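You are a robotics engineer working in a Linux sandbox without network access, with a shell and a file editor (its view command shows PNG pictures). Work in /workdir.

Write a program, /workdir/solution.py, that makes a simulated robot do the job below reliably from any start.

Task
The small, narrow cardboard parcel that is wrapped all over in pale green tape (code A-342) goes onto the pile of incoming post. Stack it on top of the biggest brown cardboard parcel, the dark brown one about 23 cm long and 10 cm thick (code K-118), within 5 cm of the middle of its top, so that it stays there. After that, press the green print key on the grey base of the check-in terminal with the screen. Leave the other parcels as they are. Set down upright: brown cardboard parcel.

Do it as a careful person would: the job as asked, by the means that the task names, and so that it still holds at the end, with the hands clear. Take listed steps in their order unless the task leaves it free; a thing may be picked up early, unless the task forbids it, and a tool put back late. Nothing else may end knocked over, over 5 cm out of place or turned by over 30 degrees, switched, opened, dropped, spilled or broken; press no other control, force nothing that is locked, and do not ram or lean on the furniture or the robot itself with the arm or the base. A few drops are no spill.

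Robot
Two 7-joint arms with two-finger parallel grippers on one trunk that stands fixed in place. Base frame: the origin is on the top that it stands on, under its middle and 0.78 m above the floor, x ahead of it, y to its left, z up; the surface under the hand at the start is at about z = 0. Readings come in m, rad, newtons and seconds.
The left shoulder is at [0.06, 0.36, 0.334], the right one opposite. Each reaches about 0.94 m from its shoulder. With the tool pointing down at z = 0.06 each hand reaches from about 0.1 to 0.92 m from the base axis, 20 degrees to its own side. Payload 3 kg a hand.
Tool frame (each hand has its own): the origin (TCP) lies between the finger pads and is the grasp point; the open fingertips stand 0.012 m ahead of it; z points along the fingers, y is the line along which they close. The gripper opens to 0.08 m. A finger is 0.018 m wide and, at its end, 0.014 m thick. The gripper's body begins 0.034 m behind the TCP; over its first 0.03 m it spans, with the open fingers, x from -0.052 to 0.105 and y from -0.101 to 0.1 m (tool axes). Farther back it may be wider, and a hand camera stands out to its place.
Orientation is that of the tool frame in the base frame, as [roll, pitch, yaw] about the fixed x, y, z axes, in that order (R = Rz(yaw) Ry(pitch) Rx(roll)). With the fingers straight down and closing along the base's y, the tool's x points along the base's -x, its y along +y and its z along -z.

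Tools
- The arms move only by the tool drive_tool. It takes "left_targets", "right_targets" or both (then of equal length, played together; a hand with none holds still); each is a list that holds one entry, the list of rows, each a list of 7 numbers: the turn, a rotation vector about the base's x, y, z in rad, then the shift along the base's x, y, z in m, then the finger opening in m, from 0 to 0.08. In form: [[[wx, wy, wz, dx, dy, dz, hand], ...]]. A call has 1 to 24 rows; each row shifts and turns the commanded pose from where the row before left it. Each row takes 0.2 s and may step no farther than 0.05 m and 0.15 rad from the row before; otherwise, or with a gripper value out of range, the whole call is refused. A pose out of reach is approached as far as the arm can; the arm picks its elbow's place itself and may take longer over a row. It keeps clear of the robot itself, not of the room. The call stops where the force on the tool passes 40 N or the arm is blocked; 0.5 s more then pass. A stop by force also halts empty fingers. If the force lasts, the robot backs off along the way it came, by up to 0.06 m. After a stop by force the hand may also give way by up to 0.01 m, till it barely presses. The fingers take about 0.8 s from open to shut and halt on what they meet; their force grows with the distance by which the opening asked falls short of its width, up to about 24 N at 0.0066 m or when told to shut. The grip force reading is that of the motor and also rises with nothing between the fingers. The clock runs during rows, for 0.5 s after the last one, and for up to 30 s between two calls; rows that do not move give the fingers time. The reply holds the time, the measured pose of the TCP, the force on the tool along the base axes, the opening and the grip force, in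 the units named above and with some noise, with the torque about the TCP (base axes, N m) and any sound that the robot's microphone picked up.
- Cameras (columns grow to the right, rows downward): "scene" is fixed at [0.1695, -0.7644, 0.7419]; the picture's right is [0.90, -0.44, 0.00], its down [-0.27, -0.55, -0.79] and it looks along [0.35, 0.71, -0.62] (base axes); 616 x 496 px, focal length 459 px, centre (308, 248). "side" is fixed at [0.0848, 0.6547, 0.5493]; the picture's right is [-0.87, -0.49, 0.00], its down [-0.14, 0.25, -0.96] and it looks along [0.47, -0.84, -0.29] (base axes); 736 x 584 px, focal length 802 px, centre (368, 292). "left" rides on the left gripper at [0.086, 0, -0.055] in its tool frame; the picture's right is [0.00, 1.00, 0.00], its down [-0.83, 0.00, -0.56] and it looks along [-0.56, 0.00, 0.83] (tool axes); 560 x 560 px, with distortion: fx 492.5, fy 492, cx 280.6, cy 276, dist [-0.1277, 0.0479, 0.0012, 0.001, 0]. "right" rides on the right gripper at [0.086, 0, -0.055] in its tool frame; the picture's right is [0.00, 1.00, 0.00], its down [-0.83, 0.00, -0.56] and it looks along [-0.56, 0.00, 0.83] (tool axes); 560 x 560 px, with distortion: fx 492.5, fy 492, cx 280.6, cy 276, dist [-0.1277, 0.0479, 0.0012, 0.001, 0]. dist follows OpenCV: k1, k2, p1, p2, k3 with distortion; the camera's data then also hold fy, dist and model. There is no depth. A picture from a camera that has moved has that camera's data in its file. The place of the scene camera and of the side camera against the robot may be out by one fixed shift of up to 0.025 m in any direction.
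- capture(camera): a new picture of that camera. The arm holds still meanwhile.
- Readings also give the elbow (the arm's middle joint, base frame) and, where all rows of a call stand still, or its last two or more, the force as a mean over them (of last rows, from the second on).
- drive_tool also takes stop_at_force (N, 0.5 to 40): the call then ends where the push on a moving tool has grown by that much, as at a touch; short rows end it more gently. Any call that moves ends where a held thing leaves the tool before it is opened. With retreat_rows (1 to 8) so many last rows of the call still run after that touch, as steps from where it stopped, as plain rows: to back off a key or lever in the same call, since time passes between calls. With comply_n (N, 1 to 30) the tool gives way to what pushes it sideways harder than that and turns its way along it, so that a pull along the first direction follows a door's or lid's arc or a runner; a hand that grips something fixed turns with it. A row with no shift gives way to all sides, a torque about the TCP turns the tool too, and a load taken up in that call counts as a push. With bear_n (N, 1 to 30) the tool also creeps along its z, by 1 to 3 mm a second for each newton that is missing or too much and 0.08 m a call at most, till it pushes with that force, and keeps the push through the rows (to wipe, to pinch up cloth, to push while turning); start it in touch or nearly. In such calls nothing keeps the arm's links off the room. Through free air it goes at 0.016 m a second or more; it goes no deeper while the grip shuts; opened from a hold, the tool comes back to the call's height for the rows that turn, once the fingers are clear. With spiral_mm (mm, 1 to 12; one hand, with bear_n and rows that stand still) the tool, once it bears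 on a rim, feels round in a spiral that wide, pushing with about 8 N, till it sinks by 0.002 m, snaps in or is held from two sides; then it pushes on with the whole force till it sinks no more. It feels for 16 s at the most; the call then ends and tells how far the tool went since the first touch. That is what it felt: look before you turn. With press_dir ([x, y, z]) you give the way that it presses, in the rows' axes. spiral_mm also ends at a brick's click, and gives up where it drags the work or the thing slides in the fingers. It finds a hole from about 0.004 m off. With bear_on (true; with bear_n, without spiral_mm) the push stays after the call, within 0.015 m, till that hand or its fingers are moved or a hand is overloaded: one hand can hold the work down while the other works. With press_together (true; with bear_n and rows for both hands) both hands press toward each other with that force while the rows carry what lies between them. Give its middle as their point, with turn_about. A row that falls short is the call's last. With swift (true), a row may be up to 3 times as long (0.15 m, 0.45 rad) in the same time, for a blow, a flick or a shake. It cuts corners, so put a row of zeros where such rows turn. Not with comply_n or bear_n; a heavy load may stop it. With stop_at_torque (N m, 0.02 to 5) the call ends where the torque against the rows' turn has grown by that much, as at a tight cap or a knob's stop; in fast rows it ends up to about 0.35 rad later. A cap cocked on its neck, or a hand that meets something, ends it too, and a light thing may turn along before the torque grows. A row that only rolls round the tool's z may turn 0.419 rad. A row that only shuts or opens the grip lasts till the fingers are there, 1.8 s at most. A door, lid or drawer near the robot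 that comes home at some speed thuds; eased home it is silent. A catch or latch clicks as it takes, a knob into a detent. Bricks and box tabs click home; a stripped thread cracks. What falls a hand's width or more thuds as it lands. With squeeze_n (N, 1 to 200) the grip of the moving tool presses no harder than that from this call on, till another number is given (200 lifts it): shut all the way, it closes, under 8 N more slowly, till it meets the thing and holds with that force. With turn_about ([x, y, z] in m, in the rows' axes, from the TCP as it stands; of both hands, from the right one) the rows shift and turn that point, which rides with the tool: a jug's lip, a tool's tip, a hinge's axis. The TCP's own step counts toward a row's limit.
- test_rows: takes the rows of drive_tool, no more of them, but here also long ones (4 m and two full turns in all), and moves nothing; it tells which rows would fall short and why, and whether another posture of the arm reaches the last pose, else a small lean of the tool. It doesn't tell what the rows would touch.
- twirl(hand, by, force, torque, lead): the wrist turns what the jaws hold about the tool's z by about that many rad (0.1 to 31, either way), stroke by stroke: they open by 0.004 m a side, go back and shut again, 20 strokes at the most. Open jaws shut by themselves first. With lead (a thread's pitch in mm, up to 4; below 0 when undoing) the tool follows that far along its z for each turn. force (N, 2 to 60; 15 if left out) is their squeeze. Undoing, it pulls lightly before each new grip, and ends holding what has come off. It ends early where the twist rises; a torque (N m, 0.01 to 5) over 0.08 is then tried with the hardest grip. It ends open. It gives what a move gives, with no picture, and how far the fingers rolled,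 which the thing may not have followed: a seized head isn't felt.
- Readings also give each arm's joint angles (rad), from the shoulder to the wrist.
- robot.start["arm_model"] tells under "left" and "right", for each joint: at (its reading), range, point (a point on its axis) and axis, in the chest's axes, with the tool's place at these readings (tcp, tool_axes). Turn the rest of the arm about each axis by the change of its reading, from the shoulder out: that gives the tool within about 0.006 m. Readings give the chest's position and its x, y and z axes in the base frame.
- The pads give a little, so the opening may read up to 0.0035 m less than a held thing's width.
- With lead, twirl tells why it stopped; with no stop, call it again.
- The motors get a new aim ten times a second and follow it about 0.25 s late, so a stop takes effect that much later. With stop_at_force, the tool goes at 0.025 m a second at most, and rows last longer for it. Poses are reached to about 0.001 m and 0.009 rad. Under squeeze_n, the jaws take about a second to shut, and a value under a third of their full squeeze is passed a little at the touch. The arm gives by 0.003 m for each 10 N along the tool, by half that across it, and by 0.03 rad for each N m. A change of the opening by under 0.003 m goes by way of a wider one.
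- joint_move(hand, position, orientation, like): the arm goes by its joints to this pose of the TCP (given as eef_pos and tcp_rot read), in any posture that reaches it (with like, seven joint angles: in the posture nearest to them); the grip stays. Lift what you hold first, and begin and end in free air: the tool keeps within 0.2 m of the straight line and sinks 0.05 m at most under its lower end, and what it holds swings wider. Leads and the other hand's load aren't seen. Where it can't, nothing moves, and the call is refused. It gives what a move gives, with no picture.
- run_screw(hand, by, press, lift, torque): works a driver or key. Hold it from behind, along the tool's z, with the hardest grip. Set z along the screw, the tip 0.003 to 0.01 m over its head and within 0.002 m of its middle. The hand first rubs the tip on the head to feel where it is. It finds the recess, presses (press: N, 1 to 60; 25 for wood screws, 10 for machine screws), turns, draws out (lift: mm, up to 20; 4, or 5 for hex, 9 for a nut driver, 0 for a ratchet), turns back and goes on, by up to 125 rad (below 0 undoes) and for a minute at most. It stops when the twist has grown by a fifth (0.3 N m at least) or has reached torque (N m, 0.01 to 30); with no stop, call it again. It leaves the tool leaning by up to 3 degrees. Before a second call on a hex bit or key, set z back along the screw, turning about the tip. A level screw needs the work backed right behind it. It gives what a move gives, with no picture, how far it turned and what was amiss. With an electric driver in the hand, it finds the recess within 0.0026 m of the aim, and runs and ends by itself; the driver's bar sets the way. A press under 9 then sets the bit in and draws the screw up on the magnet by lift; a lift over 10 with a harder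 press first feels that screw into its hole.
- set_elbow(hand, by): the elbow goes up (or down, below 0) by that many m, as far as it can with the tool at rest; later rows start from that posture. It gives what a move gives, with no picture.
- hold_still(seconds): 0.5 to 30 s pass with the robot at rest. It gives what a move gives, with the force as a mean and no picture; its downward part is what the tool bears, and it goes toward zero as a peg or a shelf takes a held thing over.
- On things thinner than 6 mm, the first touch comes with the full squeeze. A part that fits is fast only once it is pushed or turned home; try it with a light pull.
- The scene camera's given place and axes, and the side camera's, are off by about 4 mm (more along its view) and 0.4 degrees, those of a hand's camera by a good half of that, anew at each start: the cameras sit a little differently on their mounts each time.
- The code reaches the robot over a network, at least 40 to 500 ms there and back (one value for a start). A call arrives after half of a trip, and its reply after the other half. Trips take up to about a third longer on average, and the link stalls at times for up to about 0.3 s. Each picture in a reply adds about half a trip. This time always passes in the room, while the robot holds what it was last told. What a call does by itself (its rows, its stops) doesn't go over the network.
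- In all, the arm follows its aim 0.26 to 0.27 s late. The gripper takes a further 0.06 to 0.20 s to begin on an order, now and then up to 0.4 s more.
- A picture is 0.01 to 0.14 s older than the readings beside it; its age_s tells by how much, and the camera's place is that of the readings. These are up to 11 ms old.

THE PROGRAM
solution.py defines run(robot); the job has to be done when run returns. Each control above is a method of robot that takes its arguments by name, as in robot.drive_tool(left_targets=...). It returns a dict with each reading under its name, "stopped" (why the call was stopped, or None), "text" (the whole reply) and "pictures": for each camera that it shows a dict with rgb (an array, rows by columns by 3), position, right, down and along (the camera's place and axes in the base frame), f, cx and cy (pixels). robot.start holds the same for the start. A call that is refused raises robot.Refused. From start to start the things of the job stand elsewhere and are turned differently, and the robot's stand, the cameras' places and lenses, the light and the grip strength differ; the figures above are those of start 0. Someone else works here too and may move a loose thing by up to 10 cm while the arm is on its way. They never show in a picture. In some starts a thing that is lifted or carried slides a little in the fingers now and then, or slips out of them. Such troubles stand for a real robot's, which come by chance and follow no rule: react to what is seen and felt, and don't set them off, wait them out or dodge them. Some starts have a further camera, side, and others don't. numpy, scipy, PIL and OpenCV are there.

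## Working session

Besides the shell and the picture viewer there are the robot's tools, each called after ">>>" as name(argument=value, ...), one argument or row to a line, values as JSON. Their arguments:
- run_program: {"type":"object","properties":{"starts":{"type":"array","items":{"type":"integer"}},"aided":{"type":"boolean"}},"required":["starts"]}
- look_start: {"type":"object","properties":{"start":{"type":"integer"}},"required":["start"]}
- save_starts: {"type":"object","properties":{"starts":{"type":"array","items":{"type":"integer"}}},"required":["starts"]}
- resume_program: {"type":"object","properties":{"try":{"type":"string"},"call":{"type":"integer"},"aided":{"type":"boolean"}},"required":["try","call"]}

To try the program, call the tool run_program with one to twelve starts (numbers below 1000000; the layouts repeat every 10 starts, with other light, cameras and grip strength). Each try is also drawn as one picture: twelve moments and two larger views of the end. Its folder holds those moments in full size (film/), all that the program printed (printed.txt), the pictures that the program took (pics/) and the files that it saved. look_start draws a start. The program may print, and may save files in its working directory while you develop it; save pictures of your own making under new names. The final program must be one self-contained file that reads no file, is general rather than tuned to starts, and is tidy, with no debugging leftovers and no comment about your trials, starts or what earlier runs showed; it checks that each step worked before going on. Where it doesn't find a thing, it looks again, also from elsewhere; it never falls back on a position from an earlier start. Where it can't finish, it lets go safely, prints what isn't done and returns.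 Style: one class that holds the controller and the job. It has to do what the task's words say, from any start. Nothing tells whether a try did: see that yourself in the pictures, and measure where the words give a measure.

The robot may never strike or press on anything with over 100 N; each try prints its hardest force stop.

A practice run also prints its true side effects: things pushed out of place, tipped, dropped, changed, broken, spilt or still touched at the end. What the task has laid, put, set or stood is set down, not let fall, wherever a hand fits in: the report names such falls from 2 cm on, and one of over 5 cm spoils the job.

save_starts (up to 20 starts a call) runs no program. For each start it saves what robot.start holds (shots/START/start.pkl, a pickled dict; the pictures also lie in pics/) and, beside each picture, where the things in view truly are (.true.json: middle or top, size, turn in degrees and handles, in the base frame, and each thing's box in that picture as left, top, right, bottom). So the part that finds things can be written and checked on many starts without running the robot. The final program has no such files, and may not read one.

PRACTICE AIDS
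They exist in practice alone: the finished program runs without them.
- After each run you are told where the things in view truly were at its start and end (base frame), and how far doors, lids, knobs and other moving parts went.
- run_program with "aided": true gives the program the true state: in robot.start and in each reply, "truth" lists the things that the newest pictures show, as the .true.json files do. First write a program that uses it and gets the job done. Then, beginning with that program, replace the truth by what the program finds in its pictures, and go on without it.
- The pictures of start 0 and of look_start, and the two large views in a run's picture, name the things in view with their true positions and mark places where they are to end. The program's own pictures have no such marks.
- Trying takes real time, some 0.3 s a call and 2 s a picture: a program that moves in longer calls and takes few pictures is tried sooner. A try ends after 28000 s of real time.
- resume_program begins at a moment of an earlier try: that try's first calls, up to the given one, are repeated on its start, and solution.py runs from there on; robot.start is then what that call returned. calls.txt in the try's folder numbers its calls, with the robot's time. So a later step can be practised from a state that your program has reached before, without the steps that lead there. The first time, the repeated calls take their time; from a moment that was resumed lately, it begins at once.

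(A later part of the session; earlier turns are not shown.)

>>> run_program(
  starts=[7000,7101,7202,7303,7404,7505,7606,7707,7808,7909,8017,8127],
)

```text
start 7000: the program ran to its end; ended at 141 s after 100 calls; force stops 0; side effects: none; picture: runs/053_start7000/film.png
truly, at the start (base frame, m): cardboard parcel middle [0.32, -0.404, 0.036], turned -75.0 degrees; cardboard parcel middle [0.607, 0.177, 0.196], turned -105.0 degrees; print key middle [0.532, -0.195, 0.049], slid to -0.0 (shut 0.0, open 0.003); large padded mailer middle [0.584, 0.204, 0.122], turned -95.0 degrees; padded mailer middle [0.609, 0.172, 0.118], turned -95.0 degrees; cardboard parcel middle [0.702, 0.065, 0.056], turned -86.0 degrees; scanner plug middle [0.635, -0.135, 0.069], turned -90.0 degrees; dark mailing bag middle [0.52, 0.256, 0.087], turned -74.0 degrees; terminal power switch middle [0.536, -0.13, 0.048], turned to 12.0 degrees (shut -12.0, open 12.0)
truly, at the end (base frame, m): cardboard parcel middle [0.603, 0.175, 0.274], turned -105.0 degrees; cardboard parcel middle [0.607, 0.177, 0.196], turned -105.0 degrees; print key middle [0.532, -0.195, 0.049], slid to -0.0 (shut 0.0, open 0.003); large padded mailer middle [0.584, 0.204, 0.122], turned -95.0 degrees; padded mailer middle [0.609, 0.172, 0.118], turned -95.0 degrees; dark mailing bag middle [0.52, 0.256, 0.087], turned -74.0 degrees
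truly, parts that move: print key slides from 0 (shut) to 3 (open) mm: -0 at the start, -0 to 3 on the way, -0 at the end; terminal power switch turns from -12 (shut) to 12 (open) degrees: 12 at the start, 12 to 12 on the way, 12 at the end; mode dial turns from -40 (shut) to 40 (open) degrees: -40 at the start, -40 to -40 on the way, -40 at the end; undo key slides from 0 (shut) to 3 (open) mm: -0 at the start, -0 to -0 on the way, -0 at the end; feed key slides from 0 (shut) to 3 (open) mm: -0 at the start, -0 to -0 on the way, -0 at the end; printer lid turns from 0 (shut) to 105 (open) degrees: -0 at the start, -0 to -0 on the way, -0 at the end
Done: the green parcel stands on the brown one and the print key was pressed.

start 7101: the program ran to its end; ended at 119 s after 91 calls; force stops 0; side effects: none; picture: runs/053_start7101/film.png
truly, at the start (base frame, m): cardboard parcel middle [0.234, -0.271, 0.036], turned -159.0 degrees; cardboard parcel middle [0.607, 0.227, 0.196], turned -105.0 degrees; print key middle [0.532, -0.145, 0.049], slid to -0.0 (shut 0.0, open 0.003); large padded mailer middle [0.584, 0.254, 0.122], turned -95.0 degrees; padded mailer middle [0.609, 0.222, 0.118], turned -95.0 degrees; parcel terminal plug middle [0.77, -0.38, 0.16], turned -90.0 degrees; feed key middle [0.555, -0.5, 0.08], slid to -0.0 (shut 0.0, open 0.003); dark mailing bag middle [0.52, 0.306, 0.087], turned -74.0 degrees; printer lid middle [0.639, -0.47, 0.085], turned to -0.0 degrees (shut 0.0, open 105.0)
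truly, at the end (base frame, m): cardboard parcel middle [0.603, 0.224, 0.273], turned -105.0 degrees; cardboard parcel middle [0.607, 0.227, 0.196], turned -105.0 degrees; print key middle [0.532, -0.145, 0.049], slid to -0.0 (shut 0.0, open 0.003); large padded mailer middle [0.584, 0.254, 0.122], turned -95.0 degrees; padded mailer middle [0.609, 0.222, 0.118], turned -95.0 degrees; dark mailing bag middle [0.52, 0.306, 0.087], turned -74.0 degrees
truly, parts that move: print key slides from 0 (shut) to 3 (open) mm: -0 at the start, -0 to 3 on the way, -0 at the end; feed key slides from 0 (shut) to 3 (open) mm: -0 at the start, -0 to -0 on the way, -0 at the end; printer lid turns from 0 (shut) to 105 (open) degrees: -0 at the start, -0 to -0 on the way, -0 at the end; mode dial turns from -40 (shut) to 40 (open) degrees: -40 at the start, -40 to -40 on the way, -40 at the end; terminal power switch turns from -12 (shut) to 12 (open) degrees: 12 at the start, 12 to 12 on the way, 12 at the end; undo key slides from 0 (shut) to 3 (open) mm: -0 at the start, -0 to -0 on the way, -0 at the end
Done: the green parcel stands on the brown one and the print key was pressed.

start 7202: the program ran to its end; ended at 102 s after 55 calls; force stops 0; side effects: none; picture: runs/053_start7202/film.png
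truly, at the start (base frame, m): cardboard parcel middle [0.26, -0.291, 0.036], turned 102.0 degrees; cardboard parcel middle [0.607, 0.227, 0.196], turned -105.0 degrees; print key middle [0.532, -0.145, 0.049], slid to -0.0 (shut 0.0, open 0.003); large padded mailer middle [0.584, 0.254, 0.122], turned -95.0 degrees; padded mailer middle [0.609, 0.222, 0.118], turned -95.0 degrees; dark mailing bag middle [0.52, 0.306, 0.087], turned -74.0 degrees; parcel terminal plug middle [0.77, -0.38, 0.16], turned -90.0 degrees; cardboard parcel middle [0.702, 0.115, 0.056], turned -86.0 degrees; cardboard parcel middle [0.589, 0.306, 0.035], turned -76.0 degrees
truly, at the end (base frame, m): cardboard parcel middle [0.602, 0.227, 0.274], turned -106.0 degrees; cardboard parcel middle [0.607, 0.227, 0.196], turned -105.0 degrees; print key middle [0.532, -0.145, 0.049], slid to -0.0 (shut 0.0, open 0.003); large padded mailer middle [0.584, 0.254, 0.122], turned -95.0 degrees; padded mailer middle [0.609, 0.222, 0.118], turned -95.0 degrees; dark mailing bag middle [0.52, 0.306, 0.087], turned -74.0 degrees
truly, parts that move: print key slides from 0 (shut) to 3 (open) mm: -0 at the start, -0 to 3 on the way, -0 at the end; mode dial turns from -40 (shut) to 40 (open) degrees: -40 at the start, -40 to -40 on the way, -40 at the end; undo key slides from 0 (shut) to 3 (open) mm: -0 at the start, -0 to -0 on the way, -0 at the end; terminal power switch turns from -12 (shut) to 12 (open) degrees: 12 at the start, 12 to 12 on the way, 12 at the end; feed key slides from 0 (shut) to 3 (open) mm: -0 at the start, -0 to -0 on the way, -0 at the end; printer lid turns from 0 (shut) to 105 (open) degrees: -0 at the start, -0 to -0 on the way, -0 at the end
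Done: the green parcel stands on the brown one and the print key was pressed.

start 7303: the program ran to its end; ended at 87 s after 55 calls; force stops 0; side effects: none; picture: runs/053_start7303/film.png
truly, at the start (base frame, m): cardboard parcel middle [0.327, -0.303, 0.036], turned -102.0 degrees; cardboard parcel middle [0.607, 0.227, 0.196], turned -105.0 degrees; print key middle [0.532, -0.145, 0.049], slid to -0.0 (shut 0.0, open 0.003); large padded mailer middle [0.584, 0.254, 0.122], turned -95.0 degrees; mode dial middle [0.548, -0.262, 0.054], turned to -40.0 degrees (shut -40.0, open 40.0); padded mailer middle [0.609, 0.222, 0.118], turned -95.0 degrees; undo key middle [0.532, -0.192, 0.049], slid to -0.0 (shut 0.0, open 0.003); feed key middle [0.555, -0.5, 0.08], slid to -0.0 (shut 0.0, open 0.003); parcel terminal plug middle [0.77, -0.38, 0.16], turned -90.0 degrees; printer lid middle [0.639, -0.47, 0.085], turned to -0.0 degrees (shut 0.0, open 105.0); terminal power switch middle [0.536, -0.08, 0.048], turned to 12.0 degrees (shut -12.0, open 12.0)
truly, at the end (base frame, m): cardboard parcel middle [0.602, 0.228, 0.274], turned -105.0 degrees; cardboard parcel middle [0.607, 0.227, 0.196], turned -105.0 degrees; print key middle [0.532, -0.145, 0.049], slid to -0.0 (shut 0.0, open 0.003); large padded mailer middle [0.584, 0.254, 0.122], turned -95.0 degrees; padded mailer middle [0.609, 0.222, 0.118], turned -95.0 degrees; dark mailing bag middle [0.52, 0.306, 0.087], turned -74.0 degrees; rubber stamp middle [0.31, -0.91, 0.129], turned -80.0 degrees
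truly, parts that move: print key slides from 0 (shut) to 3 (open) mm: -0 at the start, -0 to 3 on the way, -0 at the end; mode dial turns from -40 (shut) to 40 (open) degrees: -40 at the start, -40 to -40 on the way, -40 at the end; undo key slides from 0 (shut) to 3 (open) mm: -0 at the start, -0 to -0 on the way, -0 at the end; feed key slides from 0 (shut) to 3 (open) mm: -0 at the start, -0 to -0 on the way, -0 at the end; printer lid turns from 0 (shut) to 105 (open) degrees: -0 at the start, -0 to -0 on the way, -0 at the end; terminal power switch turns from -12 (shut) to 12 (open) degrees: 12 at the start, 12 to 12 on the way, 12 at the end
Done: the green parcel stands on the brown one and the print key was pressed.

start 7404: the program ran to its end; ended at 92 s after 55 calls; force stops 0; side effects: none; picture: runs/053_start7404/film.png
truly, at the start (base frame, m): cardboard parcel middle [0.34, -0.271, 0.036], turned -141.0 degrees; cardboard parcel middle [0.607, 0.227, 0.196], turned -105.0 degrees; print key middle [0.532, -0.145, 0.049], slid to -0.0 (shut 0.0, open 0.003); large padded mailer middle [0.584, 0.254, 0.122], turned -95.0 degrees; padded mailer middle [0.609, 0.222, 0.118], turned -95.0 degrees; dark mailing bag middle [0.52, 0.306, 0.087], turned -74.0 degrees; parcel terminal plug middle [0.77, -0.38, 0.16], turned -90.0 degrees; mode dial middle [0.548, -0.262, 0.054], turned to -40.0 degrees (shut -40.0, open 40.0); cardboard parcel middle [0.702, 0.115, 0.056], turned -86.0 degrees
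truly, at the end (base frame, m): cardboard parcel middle [0.603, 0.223, 0.273], turned -105.0 degrees; cardboard parcel middle [0.607, 0.227, 0.196], turned -106.0 degrees; print key middle [0.532, -0.145, 0.049], slid to -0.0 (shut 0.0, open 0.003); large padded mailer middle [0.584, 0.254, 0.122], turned -95.0 degrees; padded mailer middle [0.609, 0.222, 0.118], turned -95.0 degrees; dark mailing bag middle [0.52, 0.306, 0.087], turned -74.0 degrees
truly, parts that move: print key slides from 0 (shut) to 3 (open) mm: -0 at the start, -0 to 3 on the way, -0 at the end; mode dial turns from -40 (shut) to 40 (open) degrees: -40 at the start, -40 to -40 on the way, -40 at the end; undo key slides from 0 (shut) to 3 (open) mm: -0 at the start, -0 to -0 on the way, -0 at the end; terminal power switch turns from -12 (shut) to 12 (open) degrees: 12 at the start, 12 to 12 on the way, 12 at the end; feed key slides from 0 (shut) to 3 (open) mm: -0 at the start, -0 to -0 on the way, -0 at the end; printer lid turns from 0 (shut) to 105 (open) degrees: -0 at the start, -0 to -0 on the way, -0 at the end
Done: the green parcel stands on the brown one and the print key was pressed.

start 7505: the program ran to its end; ended at 114 s after 69 calls; force stops 0; side effects: none; picture: runs/053_start7505/film.png
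truly, at the start (base frame, m): cardboard parcel middle [0.313, -0.379, 0.036], turned -157.0 degrees; cardboard parcel middle [0.607, 0.227, 0.196], turned -105.0 degrees; print key middle [0.532, -0.145, 0.049], slid to -0.0 (shut 0.0, open 0.003); parcel terminal plug middle [0.77, -0.38, 0.16], turned -90.0 degrees; mode dial middle [0.548, -0.262, 0.054], turned to -40.0 degrees (shut -40.0, open 40.0); printer lid middle [0.639, -0.47, 0.085], turned to -0.0 degrees (shut 0.0, open 105.0); undo key middle [0.532, -0.192, 0.049], slid to -0.0 (shut 0.0, open 0.003); feed key middle [0.555, -0.5, 0.08], slid to -0.0 (shut 0.0, open 0.003); label printer middle [0.61, -0.47, 0.039], turned -90.0 degrees; scanner plug middle [0.635, -0.085, 0.069], turned -90.0 degrees; terminal power switch middle [0.536, -0.08, 0.048], turned to 12.0 degrees (shut -12.0, open 12.0); parcel terminal cord middle [0.733, -0.366, 0.04]
truly, at the end (base frame, m): cardboard parcel middle [0.603, 0.225, 0.273], turned -105.0 degrees; cardboard parcel middle [0.607, 0.227, 0.196], turned -105.0 degrees; print key middle [0.532, -0.145, 0.049], slid to -0.0 (shut 0.0, open 0.003); large padded mailer middle [0.584, 0.254, 0.122], turned -95.0 degrees; padded mailer middle [0.609, 0.222, 0.118], turned -95.0 degrees; dark mailing bag middle [0.52, 0.306, 0.087], turned -74.0 degrees
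truly, parts that move: print key slides from 0 (shut) to 3 (open) mm: -0 at the start, -0 to 3 on the way, -0 at the end; mode dial turns from -40 (shut) to 40 (open) degrees: -40 at the start, -40 to -40 on the way, -40 at the end; printer lid turns from 0 (shut) to 105 (open) degrees: -0 at the start, -0 to -0 on the way, -0 at the end; undo key slides from 0 (shut) to 3 (open) mm: -0 at the start, -0 to -0 on the way, -0 at the end; feed key slides from 0 (shut) to 3 (open) mm: -0 at the start, -0 to -0 on the way, -0 at the end; terminal power switch turns from -12 (shut) to 12 (open) degrees: 12 at the start, 12 to 12 on the way, 12 at the end; parcel scale tare button slides from 0 (shut) to 2 (open) mm: -0 at the start, -0 to -0 on the way, -0 at the end
Done: the green parcel stands on the brown one and the print key was pressed.

start 7606: the program ran to its end; ended at 99 s after 56 calls; force stops 0; side effects: none; picture: runs/053_start7606/film.png
truly, at the start (base frame, m): cardboard parcel middle [0.324, -0.219, 0.036], turned 9.0 degrees; cardboard parcel middle [0.607, 0.227, 0.196], turned -105.0 degrees; print key middle [0.532, -0.145, 0.049], slid to -0.0 (shut 0.0, open 0.003); large padded mailer middle [0.584, 0.254, 0.122], turned -95.0 degrees; padded mailer middle [0.609, 0.222, 0.118], turned -95.0 degrees; dark mailing bag middle [0.52, 0.306, 0.087], turned -74.0 degrees; parcel terminal plug middle [0.77, -0.38, 0.16], turned -90.0 degrees; cardboard parcel middle [0.702, 0.115, 0.056], turned -86.0 degrees; scanner plug middle [0.635, -0.085, 0.069], turned -90.0 degrees; terminal power switch middle [0.536, -0.08, 0.048], turned to 12.0 degrees (shut -12.0, open 12.0); padded mailer middle [0.446, 0.21, 0.007],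 turned -118.0 degrees; cardboard parcel middle [0.442, 0.318, 0.04], turned -65.0 degrees
truly, at the end (base frame, m): cardboard parcel middle [0.607, 0.222, 0.273], turned 75.0 degrees; cardboard parcel middle [0.607, 0.227, 0.196], turned -105.0 degrees; print key middle [0.532, -0.145, 0.049], slid to -0.0 (shut 0.0, open 0.003); large padded mailer middle [0.584, 0.254, 0.122], turned -95.0 degrees; padded mailer middle [0.609, 0.222, 0.118], turned -95.0 degrees; dark mailing bag middle [0.52, 0.306, 0.087], turned -74.0 degrees
truly, parts that move: print key slides from 0 (shut) to 3 (open) mm: -0 at the start, -0 to 3 on the way, -0 at the end; terminal power switch turns from -12 (shut) to 12 (open) degrees: 12 at the start, 12 to 12 on the way, 12 at the end; mode dial turns from -40 (shut) to 40 (open) degrees: -40 at the start, -40 to -40 on the way, -40 at the end; undo key slides from 0 (shut) to 3 (open) mm: -0 at the start, -0 to -0 on the way, -0 at the end; feed key slides from 0 (shut) to 3 (open) mm: -0 at the start, -0 to -0 on the way, -0 at the end; printer lid turns from 0 (shut) to 105 (open) degrees: -0 at the start, -0 to -0 on the way, -0 at the end
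Done: the green parcel stands on the brown one and the print key was pressed.

start 7707: the program ran to its end; ended at 161 s after 108 calls; force stops 0; side effects: none; picture: runs/053_start7707/film.png
truly, at the start (base frame, m): cardboard parcel middle [0.285, -0.417, 0.036], turned 138.0 degrees; cardboard parcel middle [0.607, 0.227, 0.196], turned -105.0 degrees; print key middle [0.532, -0.145, 0.049], slid to -0.0 (shut 0.0, open 0.003); feed key middle [0.555, -0.5, 0.08], slid to -0.0 (shut 0.0, open 0.003); parcel terminal plug middle [0.77, -0.38, 0.16], turned -90.0 degrees; printer lid middle [0.639, -0.47, 0.085], turned to -0.0 degrees (shut 0.0, open 105.0); large padded mailer middle [0.584, 0.254, 0.122], turned -95.0 degrees; padded mailer middle [0.609, 0.222, 0.118], turned -95.0 degrees; label printer middle [0.61, -0.47, 0.039], turned -90.0 degrees; mode dial middle [0.548, -0.262, 0.054], turned to -40.0 degrees (shut -40.0, open 40.0); label printer plug middle [0.77, -0.62, 0.16], turned -90.0 degrees
truly, at the end (base frame, m): cardboard parcel middle [0.6, 0.222, 0.273], turned -105.0 degrees; cardboard parcel middle [0.607, 0.227, 0.196], turned -105.0 degrees; print key middle [0.532, -0.145, 0.049], slid to -0.0 (shut 0.0, open 0.003); large padded mailer middle [0.584, 0.254, 0.122], turned -95.0 degrees; padded mailer middle [0.609, 0.222, 0.118], turned -95.0 degrees; dark mailing bag middle [0.52, 0.306, 0.087], turned -74.0 degrees
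truly, parts that move: print key slides from 0 (shut) to 3 (open) mm: -0 at the start, -0 to 3 on the way, -0 at the end; feed key slides from 0 (shut) to 3 (open) mm: -0 at the start, -0 to -0 on the way, -0 at the end; printer lid turns from 0 (shut) to 105 (open) degrees: -0 at the start, -0 to -0 on the way, -0 at the end; mode dial turns from -40 (shut) to 40 (open) degrees: -40 at the start, -40 to -40 on the way, -40 at the end; undo key slides from 0 (shut) to 3 (open) mm: -0 at the start, -0 to -0 on the way, -0 at the end; terminal power switch turns from -12 (shut) to 12 (open) degrees: 12 at the start, 12 to 12 on the way, 12 at the end; parcel scale tare button slides from 0 (shut) to 2 (open) mm: -0 at the start, -0 to -0 on the way, -0 at the end
Done: the green parcel stands on the brown one and the print key was pressed.

start 7808: the program ran to its end; ended at 89 s after 56 calls; force stops 0; side effects: none; picture: runs/053_start7808/film.png
truly, at the start (base frame, m): cardboard parcel middle [0.216, -0.212, 0.036], turned -166.0 degrees; cardboard parcel middle [0.607, 0.277, 0.196], turned -105.0 degrees; print key middle [0.532, -0.095, 0.049], slid to -0.0 (shut 0.0, open 0.003); parcel terminal plug middle [0.77, -0.33, 0.16], turned -90.0 degrees; large padded mailer middle [0.584, 0.304, 0.122], turned -95.0 degrees; printer lid middle [0.639, -0.42, 0.085], turned to -0.0 degrees (shut 0.0, open 105.0); mode dial middle [0.548, -0.212, 0.054], turned to -40.0 degrees (shut -40.0, open 40.0); feed key middle [0.555, -0.45, 0.08], slid to -0.0 (shut 0.0, open 0.003); padded mailer middle [0.609, 0.272, 0.118], turned -95.0 degrees; undo key middle [0.532, -0.142, 0.049], slid to -0.0 (shut 0.0, open 0.003); label printer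 middle [0.61, -0.42, 0.039], turned -90.0 degrees; parcel terminal cord middle [0.733, -0.316, 0.04]; dark mailing bag middle [0.52, 0.356, 0.087], turned -74.0 degrees; scanner plug middle [0.635, -0.035, 0.069], turned -90.0 degrees
truly, at the end (base frame, m): cardboard parcel middle [0.604, 0.273, 0.273], turned -106.0 degrees; cardboard parcel middle [0.607, 0.277, 0.196], turned -105.0 degrees; print key middle [0.532, -0.095, 0.049], slid to -0.0 (shut 0.0, open 0.003); large padded mailer middle [0.584, 0.304, 0.122], turned -95.0 degrees; padded mailer middle [0.609, 0.272, 0.118], turned -95.0 degrees; rubber stamp middle [0.31, -0.86, 0.129], turned -80.0 degrees; dark mailing bag middle [0.52, 0.356, 0.087], turned -74.0 degrees
truly, parts that move: print key slides from 0 (shut) to 3 (open) mm: -0 at the start, -0 to 3 on the way, -0 at the end; printer lid turns from 0 (shut) to 105 (open) degrees: -0 at the start, -0 to -0 on the way, -0 at the end; mode dial turns from -40 (shut) to 40 (open) degrees: -40 at the start, -40 to -40 on the way, -40 at the end; feed key slides from 0 (shut) to 3 (open) mm: -0 at the start, -0 to -0 on the way, -0 at the end; undo key slides from 0 (shut) to 3 (open) mm: -0 at the start, -0 to -0 on the way, -0 at the end; terminal power switch turns from -12 (shut) to 12 (open) degrees: 12 at the start, 12 to 12 on the way, 12 at the end
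Done: the green parcel stands on the brown one and the print key was pressed.

start 7909: the program ran to its end; ended at 94 s after 62 calls; force stops 0; side effects: none; picture: runs/053_start7909/film.png
truly, at the start (base frame, m): cardboard parcel middle [0.296, -0.291, 0.036], turned -124.0 degrees; cardboard parcel middle [0.607, 0.227, 0.196], turned -105.0 degrees; print key middle [0.532, -0.145, 0.049], slid to -0.0 (shut 0.0, open 0.003); large padded mailer middle [0.584, 0.254, 0.122], turned -95.0 degrees; padded mailer middle [0.609, 0.222, 0.118], turned -95.0 degrees; cardboard parcel middle [0.702, 0.115, 0.056], turned -86.0 degrees; parcel terminal plug middle [0.77, -0.38, 0.16], turned -90.0 degrees; feed key middle [0.555, -0.5, 0.08], slid to -0.0 (shut 0.0, open 0.003); printer lid middle [0.639, -0.47, 0.085], turned to -0.0 degrees (shut 0.0, open 105.0); cardboard parcel middle [0.589, 0.306, 0.035], turned -76.0 degrees; scanner plug middle [0.635, -0.085, 0.069], turned -90.0 degrees; mode dial middle [0.548, -0.262, 0.054], turned to -40.0 degrees (shut -40.0, open 40.0)
truly, at the end (base frame, m): cardboard parcel middle [0.604, 0.223, 0.273], turned -105.0 degrees; cardboard parcel middle [0.607, 0.227, 0.196], turned -106.0 degrees; print key middle [0.532, -0.145, 0.049], slid to -0.0 (shut 0.0, open 0.003); large padded mailer middle [0.584, 0.254, 0.122], turned -95.0 degrees; padded mailer middle [0.609, 0.222, 0.118], turned -95.0 degrees; dark mailing bag middle [0.52, 0.306, 0.087], turned -74.0 degrees; rubber stamp middle [0.31, -0.91, 0.129], turned -80.0 degrees
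truly, parts that move: print key slides from 0 (shut) to 3 (open) mm: -0 at the start, -0 to 3 on the way, -0 at the end; feed key slides from 0 (shut) to 3 (open) mm: -0 at the start, -0 to -0 on the way, -0 at the end; printer lid turns from 0 (shut) to 105 (open) degrees: -0 at the start, -0 to -0 on the way, -0 at the end; mode dial turns from -40 (shut) to 40 (open) degrees: -40 at the start, -40 to -40 on the way, -40 at the end; undo key slides from 0 (shut) to 3 (open) mm: -0 at the start, -0 to -0 on the way, -0 at the end; terminal power switch turns from -12 (shut) to 12 (open) degrees: 12 at the start, 12 to 12 on the way, 12 at the end
Done: the green parcel stands on the brown one and the print key was pressed.

start 8017: the program ran to its end; ended at 190 s after 104 calls; force stops 0; side effects: none; picture: runs/053_start8017/film.png
truly, at the start (base frame, m): cardboard parcel middle [0.285, -0.417, 0.036], turned 138.0 degrees; cardboard parcel middle [0.607, 0.227, 0.196], turned -105.0 degrees; print key middle [0.532, -0.145, 0.049], slid to -0.0 (shut 0.0, open 0.003); parcel terminal plug middle [0.77, -0.38, 0.16], turned -90.0 degrees; mode dial middle [0.548, -0.262, 0.054], turned to -40.0 degrees (shut -40.0, open 40.0); large padded mailer middle [0.584, 0.254, 0.122], turned -95.0 degrees; printer lid middle [0.639, -0.47, 0.085], turned to -0.0 degrees (shut 0.0, open 105.0); feed key middle [0.555, -0.5, 0.08], slid to -0.0 (shut 0.0, open 0.003); padded mailer middle [0.609, 0.222, 0.118], turned -95.0 degrees; undo key middle [0.532, -0.192, 0.049], slid to -0.0 (shut 0.0, open 0.003); label printer middle [0.61, -0.47, 0.039], turned -90.0 degrees; parcel terminal cord middle [0.733, -0.366, 0.04]; dark mailing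 bag middle [0.52, 0.306, 0.087], turned -74.0 degrees; scanner plug middle [0.635, -0.085, 0.069], turned -90.0 degrees; terminal power switch middle [0.536, -0.08, 0.048], turned to 12.0 degrees (shut -12.0, open 12.0)
truly, at the end (base frame, m): cardboard parcel middle [0.603, 0.226, 0.274], turned -105.0 degrees; cardboard parcel middle [0.607, 0.227, 0.196], turned -105.0 degrees; print key middle [0.532, -0.145, 0.049], slid to -0.0 (shut 0.0, open 0.003); large padded mailer middle [0.584, 0.254, 0.122], turned -95.0 degrees; padded mailer middle [0.609, 0.222, 0.118], turned -95.0 degrees; dark mailing bag middle [0.52, 0.306, 0.087], turned -74.0 degrees
truly, parts that move: print key slides from 0 (shut) to 3 (open) mm: -0 at the start, -0 to 3 on the way, -0 at the end; mode dial turns from -40 (shut) to 40 (open) degrees: -40 at the start, -40 to -40 on the way, -40 at the end; printer lid turns from 0 (shut) to 105 (open) degrees: -0 at the start, -0 to -0 on the way, -0 at the end; feed key slides from 0 (shut) to 3 (open) mm: -0 at the start, -0 to -0 on the way, -0 at the end; undo key slides from 0 (shut) to 3 (open) mm: -0 at the start, -0 to -0 on the way, -0 at the end; terminal power switch turns from -12 (shut) to 12 (open) degrees: 12 at the start, 12 to 12 on the way, 12 at the end; parcel scale tare button slides from 0 (shut) to 2 (open) mm: -0 at the start, -0 to -0 on the way, -0 at the end
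Done: the green parcel stands on the brown one and the print key was pressed.

start 8127: the program ran to its end; ended at 92 s after 56 calls; force stops 0; side effects: none; picture: runs/053_start8127/film.png
truly, at the start (base frame, m): cardboard parcel middle [0.285, -0.417, 0.036], turned 138.0 degrees; cardboard parcel middle [0.607, 0.227, 0.196], turned -105.0 degrees; print key middle [0.532, -0.145, 0.049], slid to -0.0 (shut 0.0, open 0.003); parcel terminal plug middle [0.77, -0.38, 0.16], turned -90.0 degrees; printer lid middle [0.639, -0.47, 0.085], turned to -0.0 degrees (shut 0.0, open 105.0); feed key middle [0.555, -0.5, 0.08], slid to -0.0 (shut 0.0, open 0.003); mode dial middle [0.548, -0.262, 0.054], turned to -40.0 degrees (shut -40.0, open 40.0); label printer middle [0.61, -0.47, 0.039], turned -90.0 degrees; label printer plug middle [0.77, -0.62, 0.16], turned -90.0 degrees
truly, at the end (base frame, m): cardboard parcel middle [0.597, 0.226, 0.274], turned -106.0 degrees; cardboard parcel middle [0.607, 0.227, 0.196], turned -105.0 degrees; print key middle [0.532, -0.145, 0.049], slid to -0.0 (shut 0.0, open 0.003); large padded mailer middle [0.584, 0.254, 0.122], turned -95.0 degrees; padded mailer middle [0.609, 0.222, 0.118], turned -95.0 degrees; dark mailing bag middle [0.52, 0.306, 0.087], turned -74.0 degrees
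truly, parts that move: print key slides from 0 (shut) to 3 (open) mm: -0 at the start, -0 to 3 on the way, -0 at the end; printer lid turns from 0 (shut) to 105 (open) degrees: -0 at the start, -0 to -0 on the way, -0 at the end; feed key slides from 0 (shut) to 3 (open) mm: -0 at the start, -0 to -0 on the way, -0 at the end; mode dial turns from -40 (shut) to 40 (open) degrees: -40 at the start, -40 to -40 on the way, -40 at the end; undo key slides from 0 (shut) to 3 (open) mm: -0 at the start, -0 to -0 on the way, -0 at the end; terminal power switch turns from -12 (shut) to 12 (open) degrees: 12 at the start, 12 to 12 on the way, 12 at the end; parcel scale tare button slides from 0 (shut) to 2 (open) mm: -0 at the start, -0 to -0 on the way, -0 at the end
Done: the green parcel stands on the brown one and the print key was pressed.
```

View /workdir/runs/053_start8017/film.png

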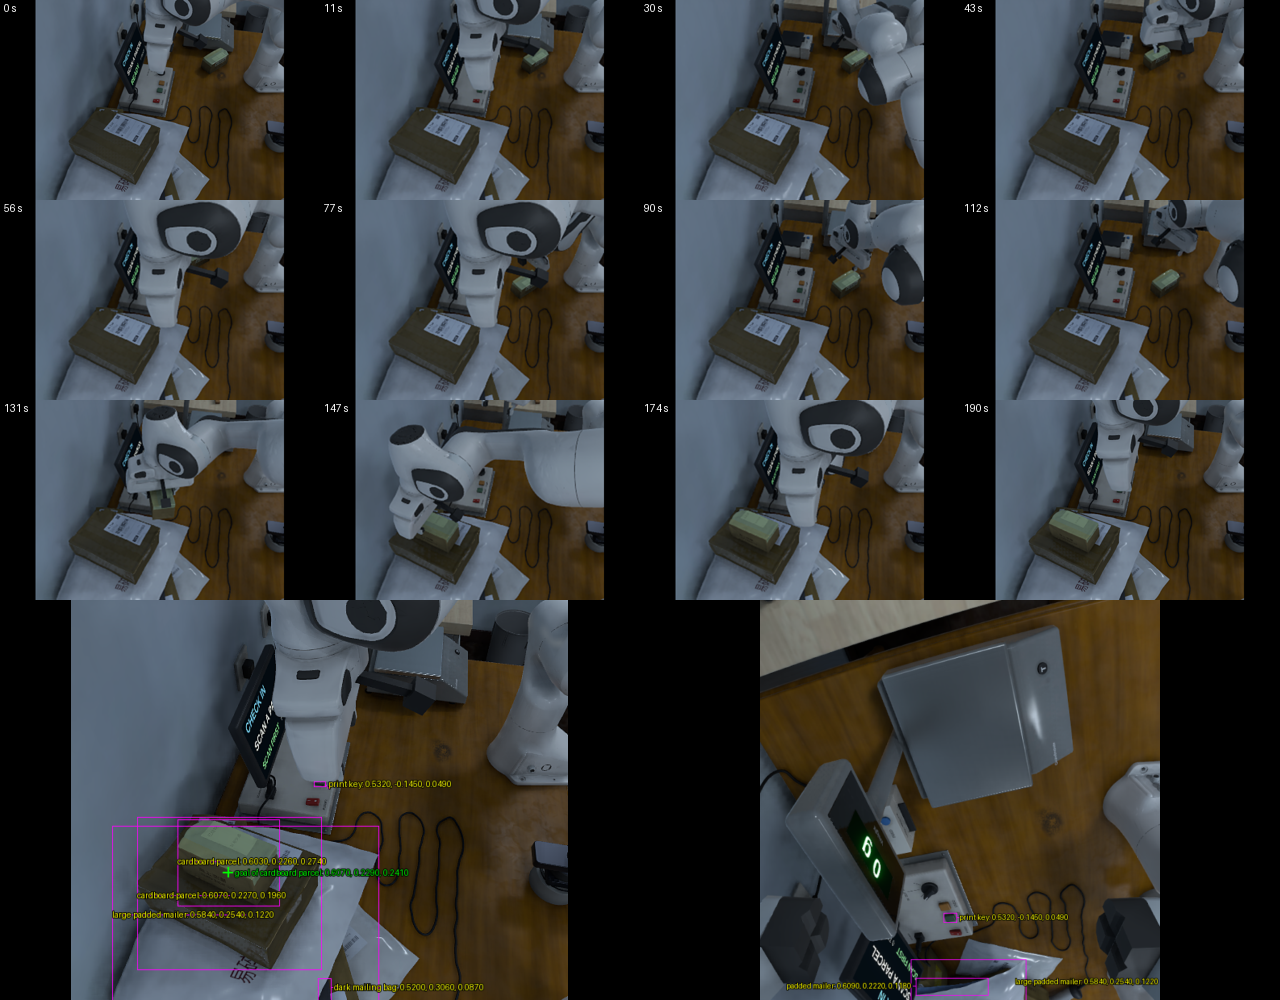

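View /workdir/runs/053_start7707/film.png

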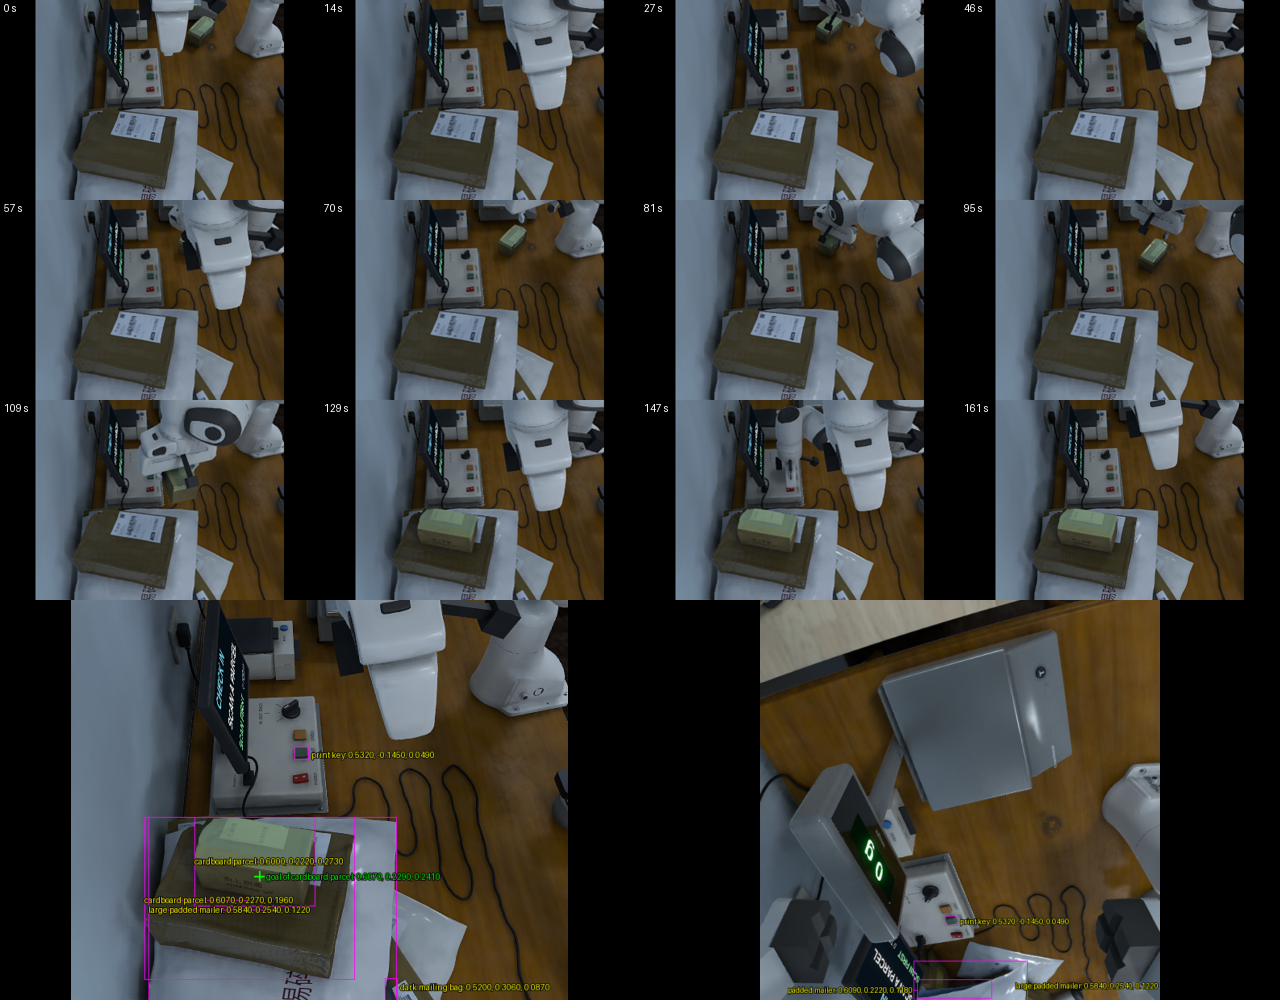

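```bash
cd /workdir && for d in runs/053_*; do echo "${d: -4} $(awk '{printf "%s", ($4=="capture")?"C":($4=="drive_tool")?"d":""}' $d/calls.txt | cut -c11- | sed -E 's/ddCdddddddC.*|$//' )"; done; md5sum solution.py dev/job_v8.py runs/053_start8127/solution.py
```

```text
7000 dddCdCdCddddCdCdddddddddCddddCdCdddddddCddddCdCdCddCdCdCdCdddddddCdCdC
7101 dddCdCdddddddddCdCdCdddddddCddddCdCdCddCddCdCdCdddddddCdCdC
7202 dddCdCdddddddCddddCdCdCddCdCdCdCdddddddCdCdC
7303 dddCdCdddddddCddddCdCdCddCdCdCdCdddddddCdCdC
7404 dddCdCdddddddCddddCdCdCddCdCdCdCdddddddCdCdC
7505 dddCdCddddddddCdCdCdddddddCddddCdCdCddCdCdCdCdddddddCdCdC
7606 dddCdCdddddddCddddCdCdCddCddCdCdCdddddddCdCdC
7707 dddCdCdCddddCdCdddddddddCddddCdCdddddddddCddCdCdddddddCddddCdCdCddCddCdCdCdddddddCdCdC
7808 dddCdCdddddddCddddCdCdCddCddCdCdCdddddddCdCdC
7909 dddCdCdCdCdCdddddddCddddCdCdCddCdCdCdCdddddddCdCdC
8017 dddCdCdCddddCdCdddddddddCddddCdCddddddddCdCdCdddddddCddddCdCdCddCdCdCdCdddddddCdCdC
8127 dddCdCdddddddCddddCdCdCddCdCdCdCdddddddCdCdC
da0c72465e8367082efcb33fb923ea20  solution.py
da0c72465e8367082efcb33fb923ea20  dev/job_v8.py
da0c72465e8367082efcb33fb923ea20  runs/053_start8127/solution.py
```

```bash
cd /workdir && md5sum solution.py dev/job_v8.py && python3 -m py_compile solution.py && echo compiled && wc -l solution.py && grep -nE "truth|open\(|pickle|imwrite|\.save\(" solution.py; grep -nE "^(class|def) " solution.py
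```

```text
da0c72465e8367082efcb33fb923ea20  solution.py
da0c72465e8367082efcb33fb923ea20  dev/job_v8.py
compiled
844 solution.py
55:def level(angle):
60:def wrap(angle, period=2 * np.pi):
64:def pose_at(point, heading, lean, bank=0.0):
68:def shifted(pose, shift):
72:def attitude(pose):
76:def pose_of(point, turn, near_heading):
82:def backed_off(pose, distance, toward_camera=0.0):
87:def arm_line(hand, point):
92:def wrist_heading(hand, point, heading):
98:def overturn(hand, pose):
103:def cramp(hand, pose):
108:def box_corners(box, size):
113:def is_aslant(box):
117:def apart(one, other):
123:def camera_axes(pic):
127:def lens(pic):
132:def undistort(pic, pixels):
137:def rays(pic, flat):
141:def at_height(pic, flat, z):
147:def to_pixels(pic, points):
154:def crossing(sightings):
164:def colours(pic):
176:def disc(size):
180:def blobs(mask, least, smooth=5):
188:def filled_hull(pic, pixels):
193:def grown(mask, size):
197:def outline(pic, blob, hidden=None):
209:def green_outlines(pic):
225:def khaki_outlines(pic):
234:def brown_outlines(pic, corners=None):
246:def outline_gaps(shape, corners):
254:def fit_box(shapes, guess, size, slack, height_slack=0.02, tilt_slack=0.02):
277:def rough_box(shape, size, height=None):
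292:def best_box(boxes, tolerance):
298:def see_cap(pic, before=None):
314:def see_body(pic, near):
337:def see_green(pic, near=None, before=None):
345:def see_brown(pic, hidden=None, before=None):
357:def bare_desk(pic, parcel):
364:def clutter(desk, points):
371:def crowding(desk, pose, part):
376:def key_sightings(pic):
395:class ParcelJob:
843:def run(robot):
```

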